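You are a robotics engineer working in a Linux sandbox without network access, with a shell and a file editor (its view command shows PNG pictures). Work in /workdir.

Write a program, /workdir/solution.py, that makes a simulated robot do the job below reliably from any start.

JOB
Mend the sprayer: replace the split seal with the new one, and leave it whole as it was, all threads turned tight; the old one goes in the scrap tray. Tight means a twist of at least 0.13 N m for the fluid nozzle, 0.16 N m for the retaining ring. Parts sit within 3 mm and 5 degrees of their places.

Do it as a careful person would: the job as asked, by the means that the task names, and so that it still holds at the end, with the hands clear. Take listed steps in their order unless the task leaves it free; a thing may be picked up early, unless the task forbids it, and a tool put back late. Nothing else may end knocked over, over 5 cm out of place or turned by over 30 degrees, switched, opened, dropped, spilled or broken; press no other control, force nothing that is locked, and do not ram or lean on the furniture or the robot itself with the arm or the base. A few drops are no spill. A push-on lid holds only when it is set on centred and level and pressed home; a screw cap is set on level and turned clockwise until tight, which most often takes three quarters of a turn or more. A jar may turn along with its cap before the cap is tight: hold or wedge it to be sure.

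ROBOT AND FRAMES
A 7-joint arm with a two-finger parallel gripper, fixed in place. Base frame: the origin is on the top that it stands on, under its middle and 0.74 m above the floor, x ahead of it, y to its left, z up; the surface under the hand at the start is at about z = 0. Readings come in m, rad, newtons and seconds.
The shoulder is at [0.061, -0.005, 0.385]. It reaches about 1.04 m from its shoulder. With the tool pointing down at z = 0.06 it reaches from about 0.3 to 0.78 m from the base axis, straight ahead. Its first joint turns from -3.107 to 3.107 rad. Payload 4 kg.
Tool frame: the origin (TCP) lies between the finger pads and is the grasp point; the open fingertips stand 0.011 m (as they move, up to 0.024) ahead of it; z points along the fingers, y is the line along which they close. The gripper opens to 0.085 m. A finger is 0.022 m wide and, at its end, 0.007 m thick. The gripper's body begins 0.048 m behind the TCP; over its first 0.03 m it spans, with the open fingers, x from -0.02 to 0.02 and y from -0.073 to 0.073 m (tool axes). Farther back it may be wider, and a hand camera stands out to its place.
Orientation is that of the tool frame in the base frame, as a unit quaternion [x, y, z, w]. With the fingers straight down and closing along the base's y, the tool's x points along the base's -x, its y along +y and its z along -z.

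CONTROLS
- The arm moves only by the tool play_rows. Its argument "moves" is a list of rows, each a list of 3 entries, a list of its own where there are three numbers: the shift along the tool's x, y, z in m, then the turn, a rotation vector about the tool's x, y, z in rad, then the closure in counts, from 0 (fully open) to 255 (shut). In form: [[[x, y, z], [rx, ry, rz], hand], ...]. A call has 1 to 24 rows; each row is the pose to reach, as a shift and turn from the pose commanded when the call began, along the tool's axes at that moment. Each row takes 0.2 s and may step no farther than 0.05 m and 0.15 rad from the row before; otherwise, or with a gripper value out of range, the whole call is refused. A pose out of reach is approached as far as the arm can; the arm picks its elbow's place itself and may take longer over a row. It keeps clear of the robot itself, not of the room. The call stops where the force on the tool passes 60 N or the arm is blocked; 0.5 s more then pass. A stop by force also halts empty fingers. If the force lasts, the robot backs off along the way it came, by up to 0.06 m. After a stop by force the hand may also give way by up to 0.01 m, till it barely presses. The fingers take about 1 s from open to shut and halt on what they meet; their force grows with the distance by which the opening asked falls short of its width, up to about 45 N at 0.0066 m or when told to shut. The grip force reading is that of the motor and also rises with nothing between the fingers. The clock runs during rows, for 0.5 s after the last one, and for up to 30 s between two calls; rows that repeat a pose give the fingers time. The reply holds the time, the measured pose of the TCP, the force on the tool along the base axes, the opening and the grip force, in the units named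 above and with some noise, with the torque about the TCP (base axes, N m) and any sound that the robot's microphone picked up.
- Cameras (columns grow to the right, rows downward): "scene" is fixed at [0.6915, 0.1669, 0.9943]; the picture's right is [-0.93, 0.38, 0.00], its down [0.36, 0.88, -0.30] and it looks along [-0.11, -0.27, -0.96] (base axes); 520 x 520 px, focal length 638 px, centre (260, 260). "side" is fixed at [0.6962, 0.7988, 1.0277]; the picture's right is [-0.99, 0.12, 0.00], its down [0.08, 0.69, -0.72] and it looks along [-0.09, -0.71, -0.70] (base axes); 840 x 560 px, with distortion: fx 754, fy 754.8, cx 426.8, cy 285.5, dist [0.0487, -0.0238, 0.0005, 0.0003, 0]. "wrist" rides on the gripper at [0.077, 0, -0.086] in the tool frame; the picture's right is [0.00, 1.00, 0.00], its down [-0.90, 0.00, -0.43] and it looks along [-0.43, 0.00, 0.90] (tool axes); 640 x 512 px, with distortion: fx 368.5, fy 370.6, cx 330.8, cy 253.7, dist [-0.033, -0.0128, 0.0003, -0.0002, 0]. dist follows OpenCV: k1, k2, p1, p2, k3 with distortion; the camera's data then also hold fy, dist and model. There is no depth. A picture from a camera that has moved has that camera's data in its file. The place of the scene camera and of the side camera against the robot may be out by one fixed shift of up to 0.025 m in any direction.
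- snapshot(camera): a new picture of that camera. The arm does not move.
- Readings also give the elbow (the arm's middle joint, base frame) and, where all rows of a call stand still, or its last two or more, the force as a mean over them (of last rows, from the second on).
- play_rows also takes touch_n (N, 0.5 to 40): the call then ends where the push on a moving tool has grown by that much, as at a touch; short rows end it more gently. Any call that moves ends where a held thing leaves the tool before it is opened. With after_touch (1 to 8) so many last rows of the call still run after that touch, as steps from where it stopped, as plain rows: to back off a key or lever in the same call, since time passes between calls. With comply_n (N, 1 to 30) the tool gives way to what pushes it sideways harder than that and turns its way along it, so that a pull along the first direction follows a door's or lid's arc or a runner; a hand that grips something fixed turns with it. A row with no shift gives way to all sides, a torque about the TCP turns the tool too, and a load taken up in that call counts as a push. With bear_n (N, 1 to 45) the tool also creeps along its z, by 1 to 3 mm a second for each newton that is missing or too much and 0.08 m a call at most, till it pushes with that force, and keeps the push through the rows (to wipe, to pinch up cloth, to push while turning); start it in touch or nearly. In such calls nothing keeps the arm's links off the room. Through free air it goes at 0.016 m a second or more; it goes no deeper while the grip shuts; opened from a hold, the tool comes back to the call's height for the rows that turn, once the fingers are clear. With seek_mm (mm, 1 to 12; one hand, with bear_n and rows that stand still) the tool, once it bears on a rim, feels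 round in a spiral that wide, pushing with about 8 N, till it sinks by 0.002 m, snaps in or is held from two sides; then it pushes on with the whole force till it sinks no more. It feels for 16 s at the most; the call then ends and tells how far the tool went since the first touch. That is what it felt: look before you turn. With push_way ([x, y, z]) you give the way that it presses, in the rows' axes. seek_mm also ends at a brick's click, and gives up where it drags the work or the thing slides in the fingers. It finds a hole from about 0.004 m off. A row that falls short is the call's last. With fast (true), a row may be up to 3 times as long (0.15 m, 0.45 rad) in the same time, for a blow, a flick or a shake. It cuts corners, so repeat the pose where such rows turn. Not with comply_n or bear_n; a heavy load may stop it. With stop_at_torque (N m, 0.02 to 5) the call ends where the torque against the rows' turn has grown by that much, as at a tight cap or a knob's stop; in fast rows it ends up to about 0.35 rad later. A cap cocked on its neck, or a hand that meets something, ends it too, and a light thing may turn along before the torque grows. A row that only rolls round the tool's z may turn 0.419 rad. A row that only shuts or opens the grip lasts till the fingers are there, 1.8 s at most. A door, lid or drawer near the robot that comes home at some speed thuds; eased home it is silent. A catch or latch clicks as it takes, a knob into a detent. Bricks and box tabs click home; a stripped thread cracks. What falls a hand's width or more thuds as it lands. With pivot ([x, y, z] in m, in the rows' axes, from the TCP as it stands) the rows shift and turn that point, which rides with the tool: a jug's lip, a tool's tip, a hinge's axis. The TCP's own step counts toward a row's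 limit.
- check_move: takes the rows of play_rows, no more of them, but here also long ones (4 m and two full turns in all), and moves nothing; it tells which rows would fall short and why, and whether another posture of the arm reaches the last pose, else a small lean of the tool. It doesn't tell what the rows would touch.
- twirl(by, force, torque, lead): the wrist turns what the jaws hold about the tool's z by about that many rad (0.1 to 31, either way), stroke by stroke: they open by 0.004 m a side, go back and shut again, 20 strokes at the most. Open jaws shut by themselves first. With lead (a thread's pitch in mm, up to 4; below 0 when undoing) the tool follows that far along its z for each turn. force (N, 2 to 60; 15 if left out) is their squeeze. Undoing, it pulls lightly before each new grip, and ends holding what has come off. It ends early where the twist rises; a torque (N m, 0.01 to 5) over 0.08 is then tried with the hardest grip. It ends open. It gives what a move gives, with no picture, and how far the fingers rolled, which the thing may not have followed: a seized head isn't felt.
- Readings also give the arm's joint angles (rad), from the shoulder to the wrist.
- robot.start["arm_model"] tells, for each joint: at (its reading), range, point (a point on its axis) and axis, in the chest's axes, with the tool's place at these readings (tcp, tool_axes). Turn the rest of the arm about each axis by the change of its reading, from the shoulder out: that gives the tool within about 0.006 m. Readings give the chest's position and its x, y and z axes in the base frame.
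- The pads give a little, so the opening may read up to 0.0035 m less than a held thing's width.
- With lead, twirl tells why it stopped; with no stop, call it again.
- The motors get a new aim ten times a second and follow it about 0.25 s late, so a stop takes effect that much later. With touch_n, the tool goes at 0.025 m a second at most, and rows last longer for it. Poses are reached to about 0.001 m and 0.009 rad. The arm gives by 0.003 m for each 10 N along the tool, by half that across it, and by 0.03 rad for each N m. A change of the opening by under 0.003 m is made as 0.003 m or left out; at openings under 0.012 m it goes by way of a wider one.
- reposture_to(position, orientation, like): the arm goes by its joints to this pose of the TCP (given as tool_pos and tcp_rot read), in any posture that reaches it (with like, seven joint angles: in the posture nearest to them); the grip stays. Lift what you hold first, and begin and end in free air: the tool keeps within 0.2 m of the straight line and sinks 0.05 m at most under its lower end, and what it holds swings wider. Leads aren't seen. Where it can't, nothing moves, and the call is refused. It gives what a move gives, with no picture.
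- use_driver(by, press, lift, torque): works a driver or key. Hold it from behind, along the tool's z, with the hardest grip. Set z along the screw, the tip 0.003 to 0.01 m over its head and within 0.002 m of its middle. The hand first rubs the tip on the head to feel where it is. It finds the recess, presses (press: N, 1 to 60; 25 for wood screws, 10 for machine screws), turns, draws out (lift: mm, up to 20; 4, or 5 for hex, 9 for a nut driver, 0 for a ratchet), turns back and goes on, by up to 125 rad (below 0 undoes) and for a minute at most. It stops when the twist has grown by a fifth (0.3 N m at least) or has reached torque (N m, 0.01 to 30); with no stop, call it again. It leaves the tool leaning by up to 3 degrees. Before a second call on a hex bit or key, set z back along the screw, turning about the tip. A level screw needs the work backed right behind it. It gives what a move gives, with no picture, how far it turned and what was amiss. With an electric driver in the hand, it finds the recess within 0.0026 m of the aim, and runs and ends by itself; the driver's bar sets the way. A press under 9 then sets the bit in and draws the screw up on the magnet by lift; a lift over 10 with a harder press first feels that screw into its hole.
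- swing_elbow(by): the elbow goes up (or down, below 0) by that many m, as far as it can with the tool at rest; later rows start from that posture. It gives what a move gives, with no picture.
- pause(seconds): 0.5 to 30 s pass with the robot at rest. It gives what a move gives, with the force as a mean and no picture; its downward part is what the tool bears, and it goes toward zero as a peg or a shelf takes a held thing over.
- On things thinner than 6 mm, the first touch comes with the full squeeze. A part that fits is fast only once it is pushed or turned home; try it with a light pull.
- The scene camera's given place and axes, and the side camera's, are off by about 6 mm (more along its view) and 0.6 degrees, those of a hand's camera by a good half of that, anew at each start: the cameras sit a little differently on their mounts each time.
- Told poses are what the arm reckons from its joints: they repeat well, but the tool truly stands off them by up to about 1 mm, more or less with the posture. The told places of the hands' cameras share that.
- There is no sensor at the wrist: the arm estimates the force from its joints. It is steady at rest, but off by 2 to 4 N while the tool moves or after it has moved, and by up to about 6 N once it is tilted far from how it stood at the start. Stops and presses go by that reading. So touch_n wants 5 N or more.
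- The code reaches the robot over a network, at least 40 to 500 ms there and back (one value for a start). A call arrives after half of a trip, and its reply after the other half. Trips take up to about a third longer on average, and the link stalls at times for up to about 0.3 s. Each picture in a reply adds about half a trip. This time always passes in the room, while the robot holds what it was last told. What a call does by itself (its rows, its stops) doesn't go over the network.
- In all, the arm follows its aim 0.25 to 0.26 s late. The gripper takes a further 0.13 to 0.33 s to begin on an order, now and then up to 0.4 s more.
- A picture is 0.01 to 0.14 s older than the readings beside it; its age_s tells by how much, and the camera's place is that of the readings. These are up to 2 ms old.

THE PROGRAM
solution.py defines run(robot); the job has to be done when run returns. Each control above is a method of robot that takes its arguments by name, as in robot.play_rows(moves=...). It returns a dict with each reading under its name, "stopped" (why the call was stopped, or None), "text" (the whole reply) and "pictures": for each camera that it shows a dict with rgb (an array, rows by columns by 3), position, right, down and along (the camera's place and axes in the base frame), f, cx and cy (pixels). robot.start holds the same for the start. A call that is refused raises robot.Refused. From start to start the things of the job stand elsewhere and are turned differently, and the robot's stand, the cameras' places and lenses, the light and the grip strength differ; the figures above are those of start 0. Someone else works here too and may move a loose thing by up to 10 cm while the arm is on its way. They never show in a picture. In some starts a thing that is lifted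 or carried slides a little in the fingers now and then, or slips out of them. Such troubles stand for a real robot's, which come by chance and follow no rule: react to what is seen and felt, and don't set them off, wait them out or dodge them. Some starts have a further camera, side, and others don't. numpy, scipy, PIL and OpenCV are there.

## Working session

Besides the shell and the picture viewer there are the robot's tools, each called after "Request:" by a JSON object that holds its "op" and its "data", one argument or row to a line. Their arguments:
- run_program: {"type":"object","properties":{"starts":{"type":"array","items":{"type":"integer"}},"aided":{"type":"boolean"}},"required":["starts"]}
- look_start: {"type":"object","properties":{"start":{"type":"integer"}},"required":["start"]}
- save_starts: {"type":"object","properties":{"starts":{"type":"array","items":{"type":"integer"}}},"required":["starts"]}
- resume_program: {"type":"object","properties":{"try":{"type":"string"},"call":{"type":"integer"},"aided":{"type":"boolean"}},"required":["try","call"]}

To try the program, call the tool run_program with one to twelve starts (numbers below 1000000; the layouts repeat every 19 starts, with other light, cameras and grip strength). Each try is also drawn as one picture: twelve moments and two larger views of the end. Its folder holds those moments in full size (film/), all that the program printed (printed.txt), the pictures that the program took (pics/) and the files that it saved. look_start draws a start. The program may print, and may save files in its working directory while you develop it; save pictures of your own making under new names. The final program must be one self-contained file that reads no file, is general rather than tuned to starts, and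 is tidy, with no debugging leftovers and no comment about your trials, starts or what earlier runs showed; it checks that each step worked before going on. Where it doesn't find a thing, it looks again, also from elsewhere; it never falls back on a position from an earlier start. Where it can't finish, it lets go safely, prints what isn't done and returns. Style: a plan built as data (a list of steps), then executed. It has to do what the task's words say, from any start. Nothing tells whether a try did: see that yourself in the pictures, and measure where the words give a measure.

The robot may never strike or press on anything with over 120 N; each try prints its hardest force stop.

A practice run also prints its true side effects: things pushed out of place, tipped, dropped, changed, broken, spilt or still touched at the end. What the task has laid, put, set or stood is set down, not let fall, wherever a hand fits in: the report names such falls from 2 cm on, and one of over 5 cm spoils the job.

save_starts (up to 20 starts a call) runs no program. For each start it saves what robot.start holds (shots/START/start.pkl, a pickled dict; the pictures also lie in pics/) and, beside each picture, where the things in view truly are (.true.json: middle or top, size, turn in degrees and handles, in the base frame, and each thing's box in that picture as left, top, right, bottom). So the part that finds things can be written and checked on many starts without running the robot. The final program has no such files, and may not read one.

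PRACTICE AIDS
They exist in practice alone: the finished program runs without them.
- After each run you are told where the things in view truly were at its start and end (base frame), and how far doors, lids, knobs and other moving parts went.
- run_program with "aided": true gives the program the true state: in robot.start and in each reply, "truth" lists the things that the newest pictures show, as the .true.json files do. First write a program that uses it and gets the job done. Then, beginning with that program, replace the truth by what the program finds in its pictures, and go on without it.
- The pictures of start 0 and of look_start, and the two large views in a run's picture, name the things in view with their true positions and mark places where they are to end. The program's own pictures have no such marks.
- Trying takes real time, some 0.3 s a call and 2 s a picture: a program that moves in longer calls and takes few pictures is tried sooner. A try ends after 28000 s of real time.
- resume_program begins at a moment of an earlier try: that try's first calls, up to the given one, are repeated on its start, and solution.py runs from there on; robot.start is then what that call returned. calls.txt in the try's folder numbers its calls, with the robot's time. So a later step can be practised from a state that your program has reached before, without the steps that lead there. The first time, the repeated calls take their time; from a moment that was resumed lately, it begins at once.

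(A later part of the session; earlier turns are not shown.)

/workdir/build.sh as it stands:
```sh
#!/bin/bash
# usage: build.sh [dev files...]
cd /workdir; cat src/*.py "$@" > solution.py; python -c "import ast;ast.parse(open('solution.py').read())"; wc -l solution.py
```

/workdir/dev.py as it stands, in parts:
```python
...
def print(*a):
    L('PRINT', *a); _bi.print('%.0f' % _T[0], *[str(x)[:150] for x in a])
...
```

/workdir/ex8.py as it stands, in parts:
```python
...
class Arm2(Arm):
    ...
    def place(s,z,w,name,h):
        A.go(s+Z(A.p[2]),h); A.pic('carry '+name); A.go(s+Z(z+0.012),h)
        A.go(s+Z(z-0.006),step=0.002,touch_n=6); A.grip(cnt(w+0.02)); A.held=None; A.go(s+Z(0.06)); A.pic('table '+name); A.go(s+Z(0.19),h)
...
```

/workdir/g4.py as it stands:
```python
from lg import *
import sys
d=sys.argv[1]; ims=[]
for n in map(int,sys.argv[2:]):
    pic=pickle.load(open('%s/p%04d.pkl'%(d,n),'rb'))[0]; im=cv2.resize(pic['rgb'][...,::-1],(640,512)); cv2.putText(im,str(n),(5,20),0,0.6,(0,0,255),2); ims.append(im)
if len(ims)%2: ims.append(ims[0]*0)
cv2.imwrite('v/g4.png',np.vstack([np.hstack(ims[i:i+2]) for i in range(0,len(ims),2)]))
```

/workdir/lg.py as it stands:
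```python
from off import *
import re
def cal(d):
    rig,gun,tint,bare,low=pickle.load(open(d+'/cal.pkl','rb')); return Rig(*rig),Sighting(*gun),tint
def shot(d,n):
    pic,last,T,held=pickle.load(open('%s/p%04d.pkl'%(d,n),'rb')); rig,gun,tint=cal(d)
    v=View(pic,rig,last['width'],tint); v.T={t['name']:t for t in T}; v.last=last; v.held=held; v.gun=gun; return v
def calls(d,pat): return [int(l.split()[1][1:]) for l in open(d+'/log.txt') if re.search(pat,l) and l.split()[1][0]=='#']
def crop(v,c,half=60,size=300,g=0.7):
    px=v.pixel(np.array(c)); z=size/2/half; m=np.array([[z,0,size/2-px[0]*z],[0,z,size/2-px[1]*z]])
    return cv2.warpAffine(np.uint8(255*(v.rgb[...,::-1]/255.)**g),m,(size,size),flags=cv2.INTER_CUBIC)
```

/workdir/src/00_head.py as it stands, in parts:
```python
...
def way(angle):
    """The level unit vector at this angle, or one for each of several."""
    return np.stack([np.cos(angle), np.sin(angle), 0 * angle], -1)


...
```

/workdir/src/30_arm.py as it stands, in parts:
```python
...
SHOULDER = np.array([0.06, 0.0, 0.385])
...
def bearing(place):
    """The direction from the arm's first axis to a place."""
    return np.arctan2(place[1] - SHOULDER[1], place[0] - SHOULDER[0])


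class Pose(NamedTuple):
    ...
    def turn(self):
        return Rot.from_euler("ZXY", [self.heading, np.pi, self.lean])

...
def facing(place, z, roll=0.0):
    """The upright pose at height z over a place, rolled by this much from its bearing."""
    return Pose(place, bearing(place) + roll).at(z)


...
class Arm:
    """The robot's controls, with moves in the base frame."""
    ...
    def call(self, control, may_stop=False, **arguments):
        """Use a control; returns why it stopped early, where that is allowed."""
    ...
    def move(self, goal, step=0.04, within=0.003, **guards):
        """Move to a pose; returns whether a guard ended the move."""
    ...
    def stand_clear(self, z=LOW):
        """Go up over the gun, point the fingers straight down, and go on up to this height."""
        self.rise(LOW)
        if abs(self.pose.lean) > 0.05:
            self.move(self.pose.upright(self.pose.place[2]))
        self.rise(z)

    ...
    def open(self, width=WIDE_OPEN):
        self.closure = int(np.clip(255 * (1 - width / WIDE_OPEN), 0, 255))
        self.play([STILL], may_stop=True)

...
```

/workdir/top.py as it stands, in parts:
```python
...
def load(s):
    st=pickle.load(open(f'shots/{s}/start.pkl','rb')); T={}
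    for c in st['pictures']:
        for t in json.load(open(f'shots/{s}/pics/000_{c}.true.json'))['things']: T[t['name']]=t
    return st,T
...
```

```bash
cd /workdir && head -12 runs/021_start121/log.txt | cut -c1-250; echo; grep -h -A1 "STEP find the gun" runs/020_start102/log.txt | cut -c1-400;  grep -h -A3 "STEP find the gun" runs/020_start102/log.txt | cut -c1-400; python - <<'E'
import pickle,glob,numpy as np
for p in sorted(glob.glob('/workdir/shots/*/start.pkl'),key=lambda p:int(p.split('/')[-2])):
    s=pickle.load(open(p,'rb')); print(p.split('/')[-2],s['tool_pos'],s['tcp_rot'],s['joint angles'])
E
grep -h repos runs/02[01]*/log.txt | sed 's/.*like/like/' | cut -c1-170 | head -40; grep -H -E "DROP|LANDED|FRESH" runs/021_start*/log.txt | cut -c10-150 | paste - - - | sed 's/start[0-9]*.log.txt://2g'
```

```text
   0.0 #0 STEP find the gun
   1.3 #1   . play_ 1  [0.0012, 0.5056, 0.3391] F [0.0, 0.1, -0.1] Tz 0.0 w 0.0853 j [0.037, 1.475] 
   2.7 #2   . play_ 4  [0.0013, 0.5054, 0.3901] F [-0.3, -0.5, 0.1] Tz 0.24 w 0.0853 j [-0.033, 1.447] 
   4.4 #3   . play_ 2  [0.0046, 0.4769, 0.3901] F [-1.2, 1.3, -0.2] Tz 0.23 w 0.0853 j [-0.319, 1.34] 
   4.4 #4 PRINT Setback (find the gun): the robot refused: it found no way there; nothing moved
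   4.4 #4 STEP clear the hand
   5.3 #5   . play_ 1  [0.0045, 0.4771, 0.3898] F [-1.2, 1.3, -0.2] Tz 0.23 w 0.0853 j [-0.319, 1.34] 
   5.3 #5 STEP find the gun
   6.1 #6   . play_ 1  [0.0045, 0.477, 0.3899] F [-1.0, 1.1, -0.2] Tz 0.23 w 0.0853 j [-0.319, 1.34] 
   7.1 #7   . play_ 2  [0.0045, 0.477, 0.3899] F [-1.2, 1.3, -0.3] Tz 0.23 w 0.0853 j [-0.319, 1.34] 
   7.1 #8 PRINT Setback (find the gun): the robot refused: it found no way there; nothing moved
   7.1 #8 STEP clear the hand

   0.0 #0 STEP find the gun
   1.3 #1   . play_ 1  [0.2425, 0.3906, 0.3824] F [-0.2, 0.1, 0.1] Tz -0.02 w 0.0852 j [-0.058, 1.991] 
   0.0 #0 STEP find the gun
   1.3 #1   . play_ 1  [0.2425, 0.3906, 0.3824] F [-0.2, 0.1, 0.1] Tz -0.02 w 0.0852 j [-0.058, 1.991] 
   2.2 #2   . play_ 2  [0.2424, 0.3904, 0.3899] F [-0.7, 0.2, -0.9] Tz 0.01 w 0.0852 j [-0.059, 1.991] 
   3.4 #3   . play_ 3  [0.2634, 0.4353, 0.3895] F [0.1, -1.9, 0.0] Tz 0.17 w 0.0852 j [-0.065, 1.986] 
0 [0.5203, -0.1573, 0.3782] [-0.001, 1.0, 0.0, 0.001] [0.183, 0.532, 0.864, 1.395, -0.403, 1.395, -2.461]
1 [0.4951, 0.2366, 0.3508] [0.0, 1.0, 0.0, -0.001] [0.248, 0.524, -0.408, 1.386, 0.208, 1.276, 2.475]
2 [0.427, -0.1711, 0.4131] [0.0, 1.0, 0.0, 0.0] [0.23, 0.298, 0.904, 1.585, -0.239, 1.375, -2.443]
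3 [0.5073, 0.0134, 0.3976] [-0.001, 1.0, 0.0, 0.0] [-0.648, 0.592, -1.168, 1.438, 0.541, 1.463, 2.628]
4 [0.3429, 0.4217, 0.3285] [0.0, 1.0, 0.001, 0.0] [1.016, 0.529, 0.063, 1.398, -0.035, 1.215, 2.192]
5 [0.2081, -0.41, 0.3374] [0.0, 1.0, 0.0, 0.0] [-1.176, 0.363, 0.072, 1.637, -0.028, 1.141, -1.888]
6 [0.4001, -0.2265, 0.4292] [0.0, 1.0, 0.0, 0.0] [-0.286, 0.241, 0.396, 1.52, -0.094, 1.4, -2.452]
7 [0.3214, 0.3294, 0.3945] [-0.002, 1.0, 0.0, 0.001] [0.859, 0.284, -0.052, 1.56, 0.017, 1.297, 2.232]
8 [0.4572, -0.1717, 0.3463] [-0.001, 1.0, 0.0, -0.001] [0.108, 0.403, 0.74, 1.648, -0.286, 1.204, -2.445]
9 [0.4855, 0.2444, 0.3751] [0.0, 1.0, 0.0, 0.0] [0.246, 0.501, -0.452, 1.349, 0.218, 1.34, 2.443]
10 [0.4571, -0.1041, 0.3808] [0.0, 1.0, 0.0, 0.001] [0.3, 0.311, 0.752, 1.646, -0.22, 1.271, -2.648]
11 [0.4743, -0.2647, 0.3631] [0.0, 1.0, 0.001, 0.0] [-0.25, 0.494, 0.52, 1.4, -0.246, 1.314, -2.361]
12 [0.1611, 0.4308, 0.346] [0.0, 1.0, 0.0, 0.0] [1.237, 0.377, -0.14, 1.593, 0.056, 1.175, 1.752]
13 [0.4571, 0.1707, 0.3445] [0.0, 1.0, 0.0, 0.002] [-0.113, 0.454, -0.759, 1.618, 0.332, 1.201, 2.424]
14 [0.4549, -0.0676, 0.4245] [0.001, 1.0, 0.0, 0.0] [2.056, -0.785, 1.374, 1.574, 0.775, 1.705, 2.512]
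15 [0.3404, -0.3095, 0.388] [0.0, 1.0, 0.0, 0.001] [-0.737, 0.279, 0.138, 1.59, -0.042, 1.276, -2.262]
16 [0.4496, 0.0981, 0.4315] [0.0, 1.0, 0.0, 0.0] [-0.572, 0.49, -1.29, 1.499, 0.471, 1.504, 2.424]
17 [0.1785, -0.4237, 0.3647] [0.0, 1.0, 0.0, 0.0] [-1.257, 0.349, 0.063, 1.567, -0.023, 1.227, -1.817]
18 [0.4844, -0.2463, 0.3243] [0.0, 1.0, 0.0, 0.0] [-0.236, 0.517, 0.466, 1.482, -0.241, 1.201, -2.405]
19 [0.4684, -0.2748, 0.359] [-0.001, 1.0, 0.001, 0.001] [-0.37, 0.48, 0.363, 1.403, -0.175, 1.29, -2.396]
20 [0.3961, 0.2337, 0.4215] [0.0, 1.0, 0.0, 0.0] [0.265, 0.276, -0.454, 1.515, 0.122, 1.379, 2.416]
21 [0.3316, 0.2756, 0.3805] [0.0, 1.0, 0.0, 0.0] [0.689, 0.222, -0.124, 1.693, 0.03, 1.227, 2.321]
22 [0.5433, -0.0187, 0.3609] [0.0, 1.0, 0.0, 0.0] [0.48, 0.541, 0.862, 1.443, -0.412, 1.346, -2.738]
26 [0.2067, 0.4111, 0.3781] [-0.001, 1.0, 0.001, 0.001] [1.182, 0.332, -0.063, 1.548, 0.023, 1.26, 1.895]
34 [0.5024, -0.2066, 0.3681] [0.0, 1.0, -0.001, 0.001] [-0.051, 0.496, 0.628, 1.405, -0.291, 1.332, -2.45]
35 [0.1224, 0.4047, 0.3374] [0.0, 1.0, 0.0, 0.0] [1.347, 0.311, -0.087, 1.719, 0.03, 1.114, 1.696]
38 [0.3577, -0.3328, 0.3906] [0.0, 1.0, 0.0, 0.0] [-0.799, 0.344, 0.065, 1.487, -0.023, 1.311, -2.276]
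57 [0.4612, 0.241, 0.3966] [0.0, 1.0, 0.0, 0.0] [0.295, 0.422, -0.377, 1.384, 0.155, 1.365, 2.468]
1000 [0.3526, 0.2951, 0.3521] [0.0, 1.0, 0.0, 0.0] [0.712, 0.311, -0.099, 1.669, 0.033, 1.164, 2.321]
like': [-1.2298871355486853, 0.6, 0, 1.3, 0, 1.24, 0]} [0.2208, -0.4526, 0.3897] F [-0.1, -2.7, 0.8] Tz -0.16 w 0.0852 j [-0.124, -0.047] 
like': [0.43349433798248355, 0.6, 0, 1.3, 0, 1.24, 0]} [0.4957, 0.2011, 0.3905] F [1.3, 0.1, 1.1] Tz 0.12 w 0.0853 j [-0.127, -0.042] 
like': [1.133720535338058, 0.6, 0, 1.3, 0, 1.24, 0]} [0.2632, 0.4348, 0.3899] F [-1.2, 0.4, -0.2] Tz 0.03 w 0.0852 j [-0.106, -0.035] 
like': [-0.6990242224300102, 0.6, 0, 1.3, 0, 1.24, 0]} [0.4274, -0.3088, 0.3899] F [-1.2, 0.0, -1.2] Tz -0.01 w 0.0851 j [-0.176, -0.063] 
like': [0.8043192330119807, 0.6, 0, 1.3, 0, 1.24, 0]} [0.3925, 0.3461, 0.3895] F [-0.2, 0.6, 0.7] Tz -0.03 w 0.0851 j [-0.112, -0.04] 
like': [1.4198435373045113, 0.6, 0, 1.3, 0, 1.24, 0]} [0.1321, 0.4745, 0.3897] F [0.2, -1.1, 0.1] Tz -0.02 w 0.0852 j [-0.019, 0.003] 
like': [-1.621032203394368, 0.6, 0, 1.3, 0, 1.24, 0]} [0.0361, -0.4794, 0.3897] F [-0.5, -1.2, 0.9] Tz 0.21 w 0.0853 j [0.0, -0.002] 
like': [1.4857244304563746, 0.6, 0, 1.3, 0, 1.24, 0]} [0.1007, 0.4781, 0.3898] F [-0.9, 0.5, -0.4] Tz 0.03 w 0.0853 j [-0.073, -0.023] 
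like': [-0.6811875986807575, 0.6, 0, 1.3, 0, 1.24, 0]} [0.4328, -0.3022, 0.3901] F [-0.4, -0.2, 0.3] Tz -0.07 w 0.0853 j [-0.155, -0.056] 
like': [0.005255042495252956, 0.6, 0, 1.3, 0, 1.24, 0]} [0.5404, 0.0022, 0.3903] F [-1.5, 0.5, 0.2] Tz 0.03 w 0.0851 j [-0.115, -0.04] 
like': [0.5654671894823705, 0.6, 0, 1.3, 0, 1.24, 0]} [0.4654, 0.257, 0.3897] F [-1.2, 1.4, -1.0] Tz 0.05 w 0.0852 j [-0.073, -0.028] 
like': [1.7485740641302159, 0.6, 0, 1.3, 0, 1.24, 0]} [-0.0249, 0.4724, 0.3896] F [-1.2, 0.7, -0.8] Tz -0.11 w 0.0851 j [-0.091, -0.028] 
like': [0.5654671894823705, 0.6, 0, 1.3, 0, 1.24, 0]} [0.4654, 0.257, 0.3897] F [-1.2, 1.4, -1.0] Tz 0.05 w 0.0852 j [-0.073, -0.028] 
like': [-0.5860281053801399, 0.6, 0, 1.3, 0, 1.24, 0]} [0.4597, -0.2652, 0.3898] F [0.0, -1.4, -1.2] Tz 0.1 w 0.0853 j [-0.126, -0.042] 
like': [-0.056245870001035835, 0.6, 0, 1.3, 0, 1.24, 0]} [0.539, -0.0273, 0.3897] F [0.2, 0.7, -0.9] Tz 0.02 w 0.0853 j [-0.072, -0.021] 
like': [0.660525247013904, 0.6, 0, 1.3, 0, 1.24, 0]} [0.4387, 0.2948, 0.3896] F [0.2, 0.4, 0.4] Tz 0.31 w 0.0852 j [-0.15, -0.049] 
like': [0.7439304480174173, 0.6, 0, 1.3, 0, 1.24, 0]} [0.4131, 0.3249, 0.3899] F [0.3, -0.1, -0.5] Tz 0.03 w 0.0851 j [-0.138, -0.049] 
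like': [0.38474149426723964, 0.6, 0, 1.3, 0, 1.24, 0]} [0.5047, 0.1806, 0.39] F [-1.6, 1.2, -0.6] Tz 0.12 w 0.0851 j [-0.079, -0.026] 
like': [-0.23490278657646504, 0.6, 0, 1.3, 0, 1.24, 0]} [0.5268, -0.1114, 0.3898] F [-0.5, -1.6, -1.5] Tz -0.03 w 0.0852 j [-0.106, -0.038] 
like': [-0.6615726847505826, 0.6, 0, 1.3, 0, 1.24, 0]} [0.4385, -0.295, 0.3895] F [-0.6, 0.8, -0.9] Tz -0.07 w 0.0852 j [-0.152, -0.054] 
like': [-0.3439065666356249, 0.6, 0, 1.3, 0, 1.24, 0]} [0.5117, -0.1619, 0.39] F [-0.2, -1.2, 0.4] Tz -0.13 w 0.0853 j [-0.148, -0.056] 
like': [0.25241414452270006, 0.6, 0, 1.3, 0, 1.24, 0]} [0.5246, 0.1206, 0.3898] F [-0.7, -0.5, -1.2] Tz -0.02 w 0.0852 j [-0.147, -0.047] 
like': [-0.2817394055376345, 0.6, 0, 1.3, 0, 1.24, 0]} [0.5213, -0.1334, 0.39] F [0.1, 0.3, -0.5] Tz -0.21 w 0.0852 j [-0.138, -0.051] 
start110/log.txt: 312.8 #151 DROP air baffle [ 0.0297 -0.0242  0.1953]	 312.8 #153 FRESH 0	 312.8 #153 LANDED air baffle [ 0.0707 -0.0507  0.0134] 0 [ 0.605 -0.073  0.013]
start110/log.txt: 373.8 #182 DROP split seal [0.1208 0.0718 0.1956]	 373.8 #184 FRESH 0	 373.8 #184 LANDED split seal [0.1702 0.2207 0.0044] 0 [ 0.343 -0.195  0.004]
start110/log.txt: 510.9 #254 DROP new seal [-0.0172 -0.0267  0.1958]	 510.9 #256 FRESH 0	 510.9 #256 LANDED new seal [-0.2138 -0.2001  0.0044] 180 [ 0.912 -0.168  0.004]
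start110/log.txt: 700.6 #353 DROP air baffle [ 0.0711 -0.0576  0.1954]	 700.6 #355 FRESH 0	 700.6 #355 LANDED air baffle [ 0.07   -0.0542  0.0134] 0 [ 0.608 -0.071  0.013]
start112/log.txt: 323.0 #181 DROP new seal [-0.0542  0.0291  0.1951]	 323.0 #183 FRESH 0	 323.0 #183 LANDED new seal [-0.0649  0.0267  0.004 ] 0 [ 0.564 -0.251  0.004]
start112/log.txt: 391.4 #220 DROP new seal [-0.0652  0.0272  0.1233]	 391.4 #222 FRESH 0	 391.4 #222 LANDED new seal [-0.0969  0.0107  0.004 ] 180 [ 0.596 -0.235  0.004]
start112/log.txt: 456.1 #255 DROP new seal [-0.063   0.0074  0.1954]	 456.1 #257 FRESH 0	 456.1 #257 LANDED new seal [-0.226   0.1176  0.004 ] 180 [ 0.725 -0.342  0.004]
start112/log.txt: 568.7 #322 DROP new seal [-0.0262  0.0227  0.1948]	 568.7 #324 FRESH 0	 568.7 #324 LANDED new seal [-0.0389  0.0227  0.004 ] 180 [ 0.538 -0.247  0.004]
start113/log.txt: 248.3 #130 DROP fluid nozzle [ 0.0342 -0.1326  0.1953]	 248.3 #132 FRESH 0	 248.3 #132 LANDED fluid nozzle [ 0.0954 -0.1378  0.0113] 0 [0.577 0.219 0.011]
start113/log.txt: 327.7 #176 DROP split seal [ 0.0767 -0.0074  0.1955]	 327.7 #178 FRESH 0	 327.7 #178 LANDED split seal [ 0.2244 -0.5676 -0.7357] 1 [ 0.788  0.615 -0.736]
start114/log.txt: 141.2 #80 DROP retaining ring [ 0.0243 -0.0822  0.1953]	 141.2 #82 FRESH 0	 141.2 #82 LANDED retaining ring [ 0.0418 -0.2945  0.0173] 0 [0.797 0.15  0.017]
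start114/log.txt: 282.8 #153 DROP fluid nozzle [ 0.0218 -0.0291  0.195 ]	 282.8 #155 FRESH 0	 282.8 #155 LANDED fluid nozzle [ 0.1331 -0.2444  0.0083] 127 [0.697 0.179 0.008]
start114/log.txt: 338.8 #183 DROP fluid nozzle [ 0.1415 -0.2441  0.0984]	 338.8 #185 FRESH 0	 338.8 #185 LANDED fluid nozzle [ 0.049  -0.2506  0.0103] 90 [0.761 0.124 0.01 ]
start115/log.txt: 655.5 #334 DROP retaining ring [-0.0327  0.0535  0.1948]	 655.5 #336 FRESH 0	 655.5 #336 LANDED retaining ring [-0.1234  0.1239  0.0228] 90 [0.442 0.051 0.023]
start115/log.txt: 727.7 #371 DROP retaining ring [-0.1229  0.1236  0.1508]	 727.7 #373 FRESH 0	 727.7 #373 LANDED retaining ring [-0.1382  0.1274  0.0228] 90 [0.434 0.064 0.023]
start116/log.txt: 396.6 #194 DROP split seal [0.1015 0.0375 0.1955]	 396.6 #196 FRESH 0	 396.6 #196 LANDED split seal [0.1059 0.1322 0.0043] 180 [0.602 0.097 0.004]
start116/log.txt: 696.0 #348 DROP air baffle [ 0.0078 -0.0701  0.1954]	 696.0 #350 FRESH 0	 696.0 #350 LANDED air baffle [ 0.0435 -0.0487  0.0133] 0 [0.518 0.269 0.013]
start116/log.txt: 998.1 #504 DROP air cap [ 0.0204 -0.0328  0.1952]	 998.1 #506 FRESH 0	 998.1 #506 LANDED air cap [ 0.0308 -0.0487  0.0243] 0 [0.527 0.278 0.024]
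start117/log.txt: 260.3 #129 DROP fluid nozzle [0.088  0.0787 0.1951]	 260.3 #131 FRESH 0	 260.3 #131 LANDED fluid nozzle [0.0392 0.0383 0.0191] 0 [ 0.599 -0.052  0.019]
start118/log.txt: 238.4 #129 DROP fluid nozzle [ 0.1455 -0.1413  0.1696]	 238.4 #131 FRESH 0	 238.4 #131 LANDED fluid nozzle [ 0.1652 -0.1274  0.0077] 127 [0.556 0.225 0.008]
start118/log.txt: 419.3 #228 DROP split seal [0.2571 0.0828 0.1111]	 419.3 #230 FRESH 0	 419.3 #230 LANDED split seal [0.2583 0.081  0.0037] 0 [0.343 0.143 0.004]
start118/log.txt: 593.5 #341 DROP fluid nozzle [ 0.0672 -0.0217  0.1947]	 593.5 #343 FRESH 0	 593.5 #343 LANDED fluid nozzle [ 0.1075 -0.0283  0.0547] 0 [0.527 0.114 0.055]
start119/log.txt: 321.0 #161 DROP split seal [0.0843 0.0803 0.1956]	 321.0 #163 FRESH 0	 321.0 #163 LANDED split seal [0.083  0.0808 0.0043] 0 [ 0.417 -0.306  0.004]
start119/log.txt: 587.0 #284 DROP new seal [-0.2564 -0.0231  0.1472]	 587.0 #286 FRESH 0	 587.0 #286 LANDED new seal [-0.2561 -0.0118  0.0043] 0 [ 0.756 -0.213  0.004]
start119/log.txt: 772.4 #386 DROP fluid nozzle [-0.1405 -0.0048  0.0744]	 772.4 #388 FRESH 0	 772.4 #388 LANDED fluid nozzle [-0.1391 -0.0049  0.0113] 0 [ 0.639 -0.22   0.011]
start119/log.txt: 833.5 #418 DROP fluid nozzle [-0.0693  0.0013  0.1953]	 833.5 #420 FRESH 0	 833.5 #420 LANDED fluid nozzle [-0.0981  0.001   0.0113] 0 [ 0.598 -0.226  0.011]
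start120/log.txt: 289.9 #164 DROP split seal [ 0.0654 -0.0003  0.1946]	 289.9 #166 FRESH 0	 289.9 #166 LANDED split seal [-0.0184 -0.1281  0.0036] 180 [ 0.555 -0.085  0.004]
start120/log.txt: 508.9 #300 DROP air baffle [0.0561 0.0307 0.1945]	 508.9 #302 FRESH 0	 508.9 #302 LANDED air baffle [-0.0236  0.2206  0.0046] 0 [0.304 0.157 0.005]
start120/log.txt: 575.1 #341 DROP air baffle [-0.0238  0.2199  0.0761]	 575.1 #343 FRESH 0	 575.1 #343 LANDED air baffle [-0.0257  0.2199  0.0046] 0 [0.303 0.155 0.005]
start120/log.txt: 665.9 #396 DROP air baffle [-0.0089  0.0598  0.3396]	 665.9 #398 FRESH 0	 665.9 #398 LANDED air baffle [-0.0008  0.0628  0.0046] 180 [0.432 0.062 0.005]
start123/log.txt: 289.8 #130 DROP fluid nozzle [ 0.0172 -0.0274  0.1946]	 289.8 #132 FRESH 0	 289.8 #132 LANDED fluid nozzle [ 0.0535 -0.0913  0.0099] 90 [0.48  0.292 0.01 ]
start123/log.txt: 367.1 #165 DROP fluid nozzle [ 0.0189 -0.2506  0.1527]	 367.1 #167 FRESH 0	 367.1 #167 LANDED fluid nozzle [ 0.0164 -0.2511  0.0109] 0 [0.393 0.431 0.011]
start123/log.txt: 468.9 #214 DROP split seal [0.0264 0.0224 0.1948]	 468.9 #216 FRESH 0	 468.9 #216 LANDED split seal [0.0396 0.036  0.0119] 0 [0.58  0.212 0.012]
```

```bash
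cd /workdir && grep -B12 -A2 "PRINT.*\(was blocked\|passed its limit\)" runs/021_start118/log.txt | grep -v "is_seen\|loose_sight" | cut -c1-230; grep "MOVED.*leaflet" runs/021_start118/log.txt; grep -h "TRAYSHARE\|way_into" runs/021*/log.txt | cut -c1-200
```

```text
1429.6 #777 lumps   fluid nozzle -> [S([ 0.6128 -0.6764  0.0003] 26.75)] ([0.527, 0.114, 0.055], 113.0, 0)
1434.6 #778   . play_ 19  [0.4693, -0.501, 0.34] F [0.9, 3.7, -0.5] Tz -0.03 w 0.0852 j [0.183, 0.056] 
1438.1 #779   . play_ 15  [0.6119, -0.6761, 0.1945] F [-0.8, 2.2, -1.5] Tz -0.18 w 0.0852 j [0.133, 0.12] 
1440.2 #780   . play_ 5  [0.6218, -0.6793, 0.1343] F [-2.5, 1.3, 1.5] Tz -0.12 w 0.086 j [0.035, 0.185] stopped in row 5: the arm was blocked (hand on something outside); the commanded pose is now the measured one
1440.2 #780 PRINT Setback (screw the fluid nozzle on tight): stopped in row 5: the arm was blocked (hand on something outside); the commanded pose is now the measured one
1440.2 #780 STEP clear the hand
1440.9 #781   . play_ 1  [0.6222, -0.6792, 0.1345] F [-2.3, 0.8, 1.5] Tz -0.01 w 0.086 j [0.047, 0.178] 
--
2622.1 #1385 lumps   fluid nozzle -> [S([ 0.6654 -0.6947  0.0003] 27.18)] ([0.527, 0.114, 0.055], 113.0, 0)
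2627.5 #1386   . play_ 17  [0.5125, -0.519, 0.1938] F [0.6, 1.5, 0.9] Tz -0.13 w 0.0852 j [-0.002, 0.003] 
2632.0 #1387   . play_ 16  [0.6652, -0.6948, 0.195] F [0.1, 1.6, -1.3] Tz -0.23 w 0.0852 j [0.0, 0.012] 
2634.1 #1388   . play_ 5  [0.6706, -0.7005, 0.138] F [-2.3, 3.4, 2.4] Tz -0.17 w 0.0852 j [0.002, 0.014] stopped in row 5: the arm was blocked; the commanded pose is now the measured one
2634.1 #1388 PRINT Setback (screw the fluid nozzle on tight): stopped in row 5: the arm was blocked; the commanded pose is now the measured one
2634.1 #1388 STEP clear the hand
2634.8 #1389   . play_ 1  [0.6706, -0.7006, 0.1379] F [-2.0, 3.0, 2.1] Tz -0.15 w 0.0852 j [0.002, 0.014] 
--
2767.8 #1457 lumps   fluid nozzle -> [S([ 0.2358 -0.2646  0.0003] 0.50)] ([0.527, 0.114, 0.055], 113.0, 0)
2772.1 #1458   . play_ 14  [0.2345, -0.2651, 0.1956] F [0.7, 1.7, 1.0] Tz -0.21 w 0.0852 j [-0.021, 2.091] 
2773.6 #1459   . play_ 5  [0.2397, -0.2615, 0.1071] F [8.2, 9.2, 15.0] Tz 0.26 w 0.086 j [-0.023, 2.07] 
2773.6 #1459 MOVED gun leaflet [ 0.397 -0.337  0.133] [ 0.389 -0.362  0.133] 0
2774.6 #1460   . play_ 2  [0.2418, -0.2627, 0.1054] F [16.5, 18.1, 29.2] Tz 0.78 w 0.0856 j [-0.028, 2.068] 
2775.5 #1461   . play_ 2  [0.2405, -0.262, 0.1056] F [25.0, 24.9, 40.3] Tz 1.21 w 0.0856 j [-0.028, 2.07] 
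2776.4 #1462   . play_ 2  [0.2411, -0.2611, 0.1065] F [2.5, 3.6, 5.8] Tz -0.08 w 0.0864 j [-0.045, 2.077] stopped in row 2: the force on the tool passed its limit at 70 N (the readings are from after the stop); the c
2776.4 #1462 PRINT Setback (screw the fluid nozzle on tight): stopped in row 2: the force on the tool passed its limit at 70 N (the readings are from after the stop); the commanded pose is now the measured one
2776.4 #1462 STEP clear the hand
2777.1 #1463   . play_ 1  [0.2413, -0.2609, 0.1067] F [2.6, 4.6, 6.4] Tz -0.04 w 0.0864 j [-0.04, 2.07] 
1738.3 #933 MOVED gun leaflet [ 0.489 -0.274  0.133] [ 0.476 -0.248  0.133] 0
1858.8 #997 MOVED gun leaflet [ 0.464 -0.239  0.133] [ 0.45  -0.247  0.133] 0
1873.4 #1005 MOVED gun leaflet [ 0.45  -0.247  0.133] [ 0.434 -0.266  0.133] 0
2289.0 #1214 MOVED gun leaflet [ 0.419 -0.281  0.133] [ 0.408 -0.294  0.133] 0
2436.2 #1288 MOVED gun leaflet [ 0.407 -0.296  0.133] [ 0.394 -0.319  0.133] 0
2443.8 #1292 MOVED gun leaflet [ 0.394 -0.319  0.133] [ 0.387 -0.334  0.133] 0
2773.6 #1459 MOVED gun leaflet [ 0.397 -0.337  0.133] [ 0.389 -0.362  0.133] 0
 369.5 #180 way_into_tray  split seal [ 0.6189 -0.159   0.1957] -> [P([ 0.4154 -0.1063  0.0691] h0.010 l0.00), P([0.4058 0.0033 0.0291] h0.010 l0.00)] ([0.619, -0.159, 0.175], 135.0, 0)
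 460.5 #228 way_into_tray  split seal [ 0.3432 -0.194   0.1953] -> [P([ 0.3722 -0.1014  0.0691] h0.009 l0.00), P([0.406  0.0033 0.0291] h0.009 l0.00)] ([0.343, -0.194, 0.171], -114.0, 0)
 475.4 #236 TRAYSHARE 1.00 0.81
 285.6 #158 way_into_tray  split seal [ 0.5002 -0.2236  0.1955] -> [P([ 0.3136 -0.3581  0.0695] h-1.208 l0.00), P([ 0.2123 -0.401   0.0295] h-1.208 l0.00)] None
 291.7 #162 TRAYSHARE 0.80 0.80
 324.0 #174 way_into_tray  split seal [0.5474 0.0538 0.1952] -> [P([0.2658 0.2222 0.0692] h1.179 l0.00), P([0.1805 0.2917 0.0292] h1.179 l0.00)] ([0.548, 0.053, 0.102], 135.0, 0)
 344.2 #171 way_into_tray  split seal [ 0.4419 -0.1235  0.1952] -> [P([ 0.6346 -0.1962  0.071 ] h-0.391 l0.14), P([ 0.7157 -0.2705  0.031 ] h-0.391 l0.14)] None
 351.8 #176 TRAYSHARE 0.99 0.73
 392.4 #192 way_into_tray  split seal [0.5829 0.2656 0.1954] -> [P([0.4305 0.0421 0.0692] h-0.181 l0.00), P([ 0.3906 -0.0604  0.0292] h-0.181 l0.00)] None
 569.4 #281 way_into_tray  split seal [0.6008 0.0975 0.195 ] -> [P([0.4679 0.0187 0.0692] h-0.180 l0.00), P([ 0.3913 -0.0602  0.0292] h-0.180 l0.00)] ([0.601, 0.097, 0.174], -57.0, 180)
 584.3 #288 TRAYSHARE 0.80 0.80
 413.1 #225 way_into_tray  split seal [0.5835 0.0185 0.1948] -> [P([0.3426 0.1412 0.0698] h0.818 l0.00), P([0.2573 0.2107 0.0298] h0.818 l0.00)] ([0.583, 0.018, 0.102], 135.0, 0)
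 477.5 #266 way_into_tray  split seal [0.3421 0.1437 0.1949] -> [P([0.3419 0.1414 0.0698] h0.820 l0.00), P([0.2566 0.2108 0.0298] h0.820 l0.00)] ([0.342, 0.144, 0.173], -172.0, 0)
 484.2 #270 TRAYSHARE 0.80 0.81
 316.4 #159 way_into_tray  split seal [ 0.4999 -0.2246  0.1955] -> [P([ 0.2586 -0.3801  0.0692] h-2.130 l0.00), P([ 0.1573 -0.423   0.0292] h-2.130 l0.00)] None
 547.7 #263 way_into_tray  split seal [ 0.4167 -0.307   0.195 ] -> [P([ 0.2586 -0.3795  0.0692] h-2.130 l0.00), P([ 0.1573 -0.4224  0.0292] h-2.130 l0.00)] ([0.417, -0.307, 0.174], 140.0, 0)
 553.9 #267 TRAYSHARE 0.80 0.81
 286.4 #162 way_into_tray  split seal [0.4778 0.0185 0.1951] -> [P([0.6231 0.2518 0.0712] h0.538 l0.14), P([0.6569 0.3564 0.0312] h0.538 l0.14)] None
 349.8 #201 way_into_tray  split seal [ 0.5544 -0.0838  0.1955] -> [P([0.6237 0.2509 0.0712] h0.537 l0.14), P([0.6575 0.3555 0.0312] h0.537 l0.14)] ([0.554, -0.084, 0.174], 133.0, 180)
 357.4 #206 TRAYSHARE 0.86 0.76
 464.1 #212 way_into_tray  split seal [0.5823 0.266  0.1949] -> [P([0.5214 0.0462 0.0696] h-0.133 l0.00), P([ 0.4815 -0.0563  0.0296] h-0.133 l0.00)] ([0.583, 0.265, 0.102], -135.0, 0)
```

```bash
cd /workdir && cat > exc.py <<'E'

def run(robot):
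    a = Arm(robot); _bi.print(a.joints, robot.start['arm_model'] if 'arm_model' in robot.start else '')
    a.open(); a.stand_clear(0.39); _bi.print(a.pose, a.joints)
    b0 = bearing(a.pose.place)
    for out, b in ((0.48, b0), (0.55, b0), (0.48, b0 * 0.7), (0.48, b0 * 0.4)):
        pose = facing(SHOULDER + out * way(b), 0.39)
        a.move(pose._replace(heading=a.pose.heading - bearing(a.pose.place) + b)); _bi.print('at', a.pose, a.joints)
        for like in ([float(pose.heading), 0.6, 0, 1.3, 0, 1.24, 0], None):
            try:
                kw = dict(like=like) if like else {}
                a.call("reposture_to", position=pose.place.tolist(), orientation=pose.turn.as_quat().tolist(), **kw); _bi.print('ok', like, a.joints); return
            except Setback as e: _bi.print('refused', like, e)
E
./build.sh dev.py exc.py; grep -B8 "MOVED gun leaflet" runs/021_start118/log.txt | grep -v "is_seen\|loose_sight" | cut -c1-200 | head -30; python g4.py runs/021_start118 933 997; python - <<'E'
import pickle,numpy as np,cv2
ims=[]
for d in ('021_start118','021_start117','021_start110'):
    rig,gun,tint,bare,low=pickle.load(open('/workdir/runs/%s/cal.pkl'%d,'rb'))
    tall = cv2.morphologyEx(np.uint8(~bare & ~low), cv2.MORPH_OPEN, np.ones((9, 9)))
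    im=np.dstack([bare*200+0*low,bare*200,np.maximum(bare*200,low*255)]).astype(np.uint8); im[tall>0]=(120,0,0)
    ims.append(cv2.resize(im[::-1,::-1],None,fx=3,fy=3,interpolation=0))
cv2.imwrite('/workdir/v/g5.png',np.hstack(ims))
E
```

```text
1561 solution.py
1724.6 #927 lumps   fluid nozzle -> [S([ 0.7226 -0.5347  0.0003] 24.86)] ([0.527, 0.114, 0.055], 113.0, 0)
1728.2 #928   . play_ 12  [0.564, -0.4068, 0.3402] F [0.1, 1.4, -1.1] Tz -0.18 w 0.0852 j [0.183, 0.579] 
1731.8 #929   . play_ 15  [0.7222, -0.5353, 0.1952] F [-0.9, 2.3, 0.0] Tz -0.11 w 0.0852 j [-0.143, 0.972] 
1733.3 #930   . play_ 5  [0.7231, -0.5347, 0.1005] F [-0.7, 1.5, -0.1] Tz -0.06 w 0.0852 j [-0.164, 1.089] 
1735.0 #932   . play_ 5  [0.7235, -0.5349, 0.1955] F [-0.8, 2.9, 0.1] Tz -0.19 w 0.0852 j [-0.117, 0.983] 
1738.3 #933   . play_ 13  [0.5975, -0.4332, 0.196] F [1.5, 1.6, -0.5] Tz 0.01 w 0.0852 j [0.201, 0.593] 
1738.3 #933 MOVED gun leaflet [ 0.489 -0.274  0.133] [ 0.476 -0.248  0.133] 0
--
1852.1 #994 lumps   fluid nozzle -> [S([ 0.3457 -0.0732  0.0003] 0.47)] ([0.527, 0.114, 0.055], 113.0, 0)
1855.7 #995   . play_ 11  [0.3457, -0.0737, 0.3395] F [1.9, 2.4, -0.5] Tz 0.03 w 0.0852 j [-0.195, 1.566] 
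1857.3 #996   . play_ 5  [0.3457, -0.0736, 0.1953] F [0.8, 1.4, -0.5] Tz -0.03 w 0.0852 j [-0.162, 1.457] 
1858.8 #997   . play_ 5  [0.3463, -0.0736, 0.1006] F [1.8, 2.5, 1.9] Tz -0.02 w 0.0852 j [-0.044, 1.375] 
1858.8 #997 MOVED gun leaflet [ 0.464 -0.239  0.133] [ 0.45  -0.247  0.133] 0
1859.9 #999   . play_ 2  [0.3461, -0.0735, 0.1007] F [1.7, 2.5, 1.5] Tz -0.04 w 0.0852 j [-0.045, 1.375] 
1861.5 #1001   . play_ 5  [0.3459, -0.0736, 0.1951] F [1.0, 1.8, -1.6] Tz -0.03 w 0.0852 j [-0.143, 1.466] 
1863.5 #1002   . play_ 7  [0.3454, -0.0738, 0.3404] F [0.8, 2.2, -0.4] Tz -0.15 w 0.0852 j [-0.18, 1.566] 
1868.4 #1003   . play_ 22  [0.3453, -0.0736, 0.3401] F [0.5, 2.0, -0.1] Tz -0.14 w 0.0852 j [-0.044, -1.047] 
1871.8 #1004   . play_ 14  [0.3458, -0.0734, 0.1949] F [-0.6, 0.8, -0.2] Tz 0.03 w 0.0852 j [0.182, -3.044] 
1873.4 #1005   . play_ 5  [0.3456, -0.0743, 0.0999] F [-1.3, 0.8, -0.9] Tz -0.01 w 0.0852 j [0.775, -3.081] 
1873.4 #1005 MOVED gun leaflet [ 0.45  -0.247  0.133] [ 0.434 -0.266  0.133] 0
--
2274.3 #1206   . play_ 5  [0.2835, -0.1283, 0.1953] F [1.9, 2.2, -0.5] Tz -0.18 w 0.0852 j [-0.361, 1.81] 
2275.8 #1207   . play_ 5  [0.2831, -0.129, 0.1006] F [1.4, 2.6, 0.1] Tz 0.03 w 0.0852 j [-0.023, 1.62] 
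2277.5 #1209   . play_ 5  [0.2825, -0.1292, 0.1957] F [0.7, 2.6, -1.4] Tz -0.24 w 0.0852 j [-0.389, 1.812] 
2279.4 #1210   . play_ 7  [0.2825, -0.1294, 0.3403] F [1.1, 1.5, -1.7] Tz -0.14 w 0.0852 j [-0.459, 2.124] 
2284.6 #1211   . play_ 23  [0.2832, -0.129, 0.34] F [0.3, 2.2, -0.3] Tz -0.07 w 0.0852 j [-0.433, -0.632] 
2285.9 #1212   . play_ 4  [0.2837, -0.1294, 0.3401] F [0.8, 1.6, -0.9] Tz -0.24 w 0.0852 j [-0.435, -1.025] 
2287.5 #1213   . play_ 5  [0.2838, -0.1287, 0.1955] F [0.1, 2.1, -0.1] Tz -0.08 w 0.0852 j [-0.349, -1.306] 
2289.0 #1214   . play_ 5  [0.2824, -0.1293, 0.0998] F [1.0, 1.4, 1.0] Tz 0.0 w 0.0852 j [-0.021, -1.45] 
2289.0 #1214 MOVED gun leaflet [ 0.419 -0.281  0.133] [ 0.408 -0.294  0.133] 0Traceback (most recent call last):
  File "/workdir/g4.py", line 5, in <module>
    pic=pickle.load(open('%s/p%04d.pkl'%(d,n),'rb'))[0]; im=cv2.resize(pic['rgb'][...,::-1],(640,512)); cv2.putText(im,str(n),(5,20),0,0.6,(0,0,255),2); ims.append(im)
                    ~~~~^^^^^^^^^^^^^^^^^^^^^^^^^^^
FileNotFoundError: [Errno 2] No such file or directory: 'runs/021_start118/p0933.pkl'
```

Request:
{"op": "run_program", "data": {
  "starts": [121],
  "aided": true
}}

```text
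start 121: the program ran to its end; ended at 10 s after 5 calls; force stops 0; side effects: none; picture: runs/022_start121/film.png
truly, at the start (base frame, m): new seal middle [0.136, 0.83, 0.004], turned 10.0 degrees; air cap middle [0.225, 0.5, 0.13], turned -90.0 degrees; retaining ring middle [0.225, 0.5, 0.107], turned -90.0 degrees; gun scrap top [0.325, 0.144, 0.004], turned -115.0 degrees
truly, at the end (base frame, m): new seal middle [0.136, 0.83, 0.004], turned 10.0 degrees; air cap middle [0.225, 0.5, 0.13], turned -90.0 degrees; fluid nozzle middle [0.225, 0.5, 0.126], turned -90.0 degrees; retaining ring middle [0.225, 0.5, 0.107], turned -90.0 degrees; gun scrap top [0.325, 0.144, 0.004], turned -115.0 degrees
[1.707, 0.525, 0.037, 1.372, -0.019, 1.246, 1.475] {'at': [1.70606, 0.52482, 0.0363, 1.37096, -0.01885, 1.24617, 1.47428], 'range': [[-3.05433, 3.05433], [-2.19911, 2.19911], [-3.05433, 3.05433], [0.03491, 2.53073], [-3.05433, 3.05433], [-2.04204, 2.04204], [-3.05433, 3.05433]], 'point': [[0.06, 0.0, -0.1283], [0.0653, 0.0007, 0.0], [0.0574, 0.106, 0.1821], [0.0369, 0.2098, 0.3641], [0.0112, 0.4057, 0.2975], [0.0012, 0.5057, 0.2637], [0.0011, 0.5056, 0.0962]], 'axis': [[0.0, 0.0, 1.0], [-0.9909, -0.1349, 0.0], [0.0676, -0.4965, -0.8654], [-0.9944, -0.1037, -0.0182], [0.0926, -0.9432, 0.3189], [-0.9952, -0.0978, -0.0003], [-0.0003, 0.0, 1.0]], 'slides': [False, False, False, False, False, False, False], 'tcp': [0.0012, 0.5056, -0.0458], 'tool_axes': [[-1.0, -0.0015, -0.0003], [-0.0015, 1.0, 0.0], [0.0003, 0.0, -1.0]]}
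Pose(place=array([0.0013, 0.5054, 0.3901]), heading=np.float64(3.143592652923127), lean=np.float64(0.0)) [1.665, 0.496, -0.033, 1.255, 0.016, 1.393, 1.447]
at Pose(place=array([0.0046, 0.4769, 0.3901]), heading=np.float64(3.1435926549231246), lean=np.float64(-2.0000039999925156e-06)) [1.482, 0.447, -0.319, 1.358, 0.14, 1.356, 1.34]
refused [1.6864238801425777, 0.6, 0, 1.3, 0, 1.24, 0] the robot refused: it found no way there; nothing moved
ok None [1.415, 0.464, -0.429, 1.353, 0.188, 1.368, -0.155]
```

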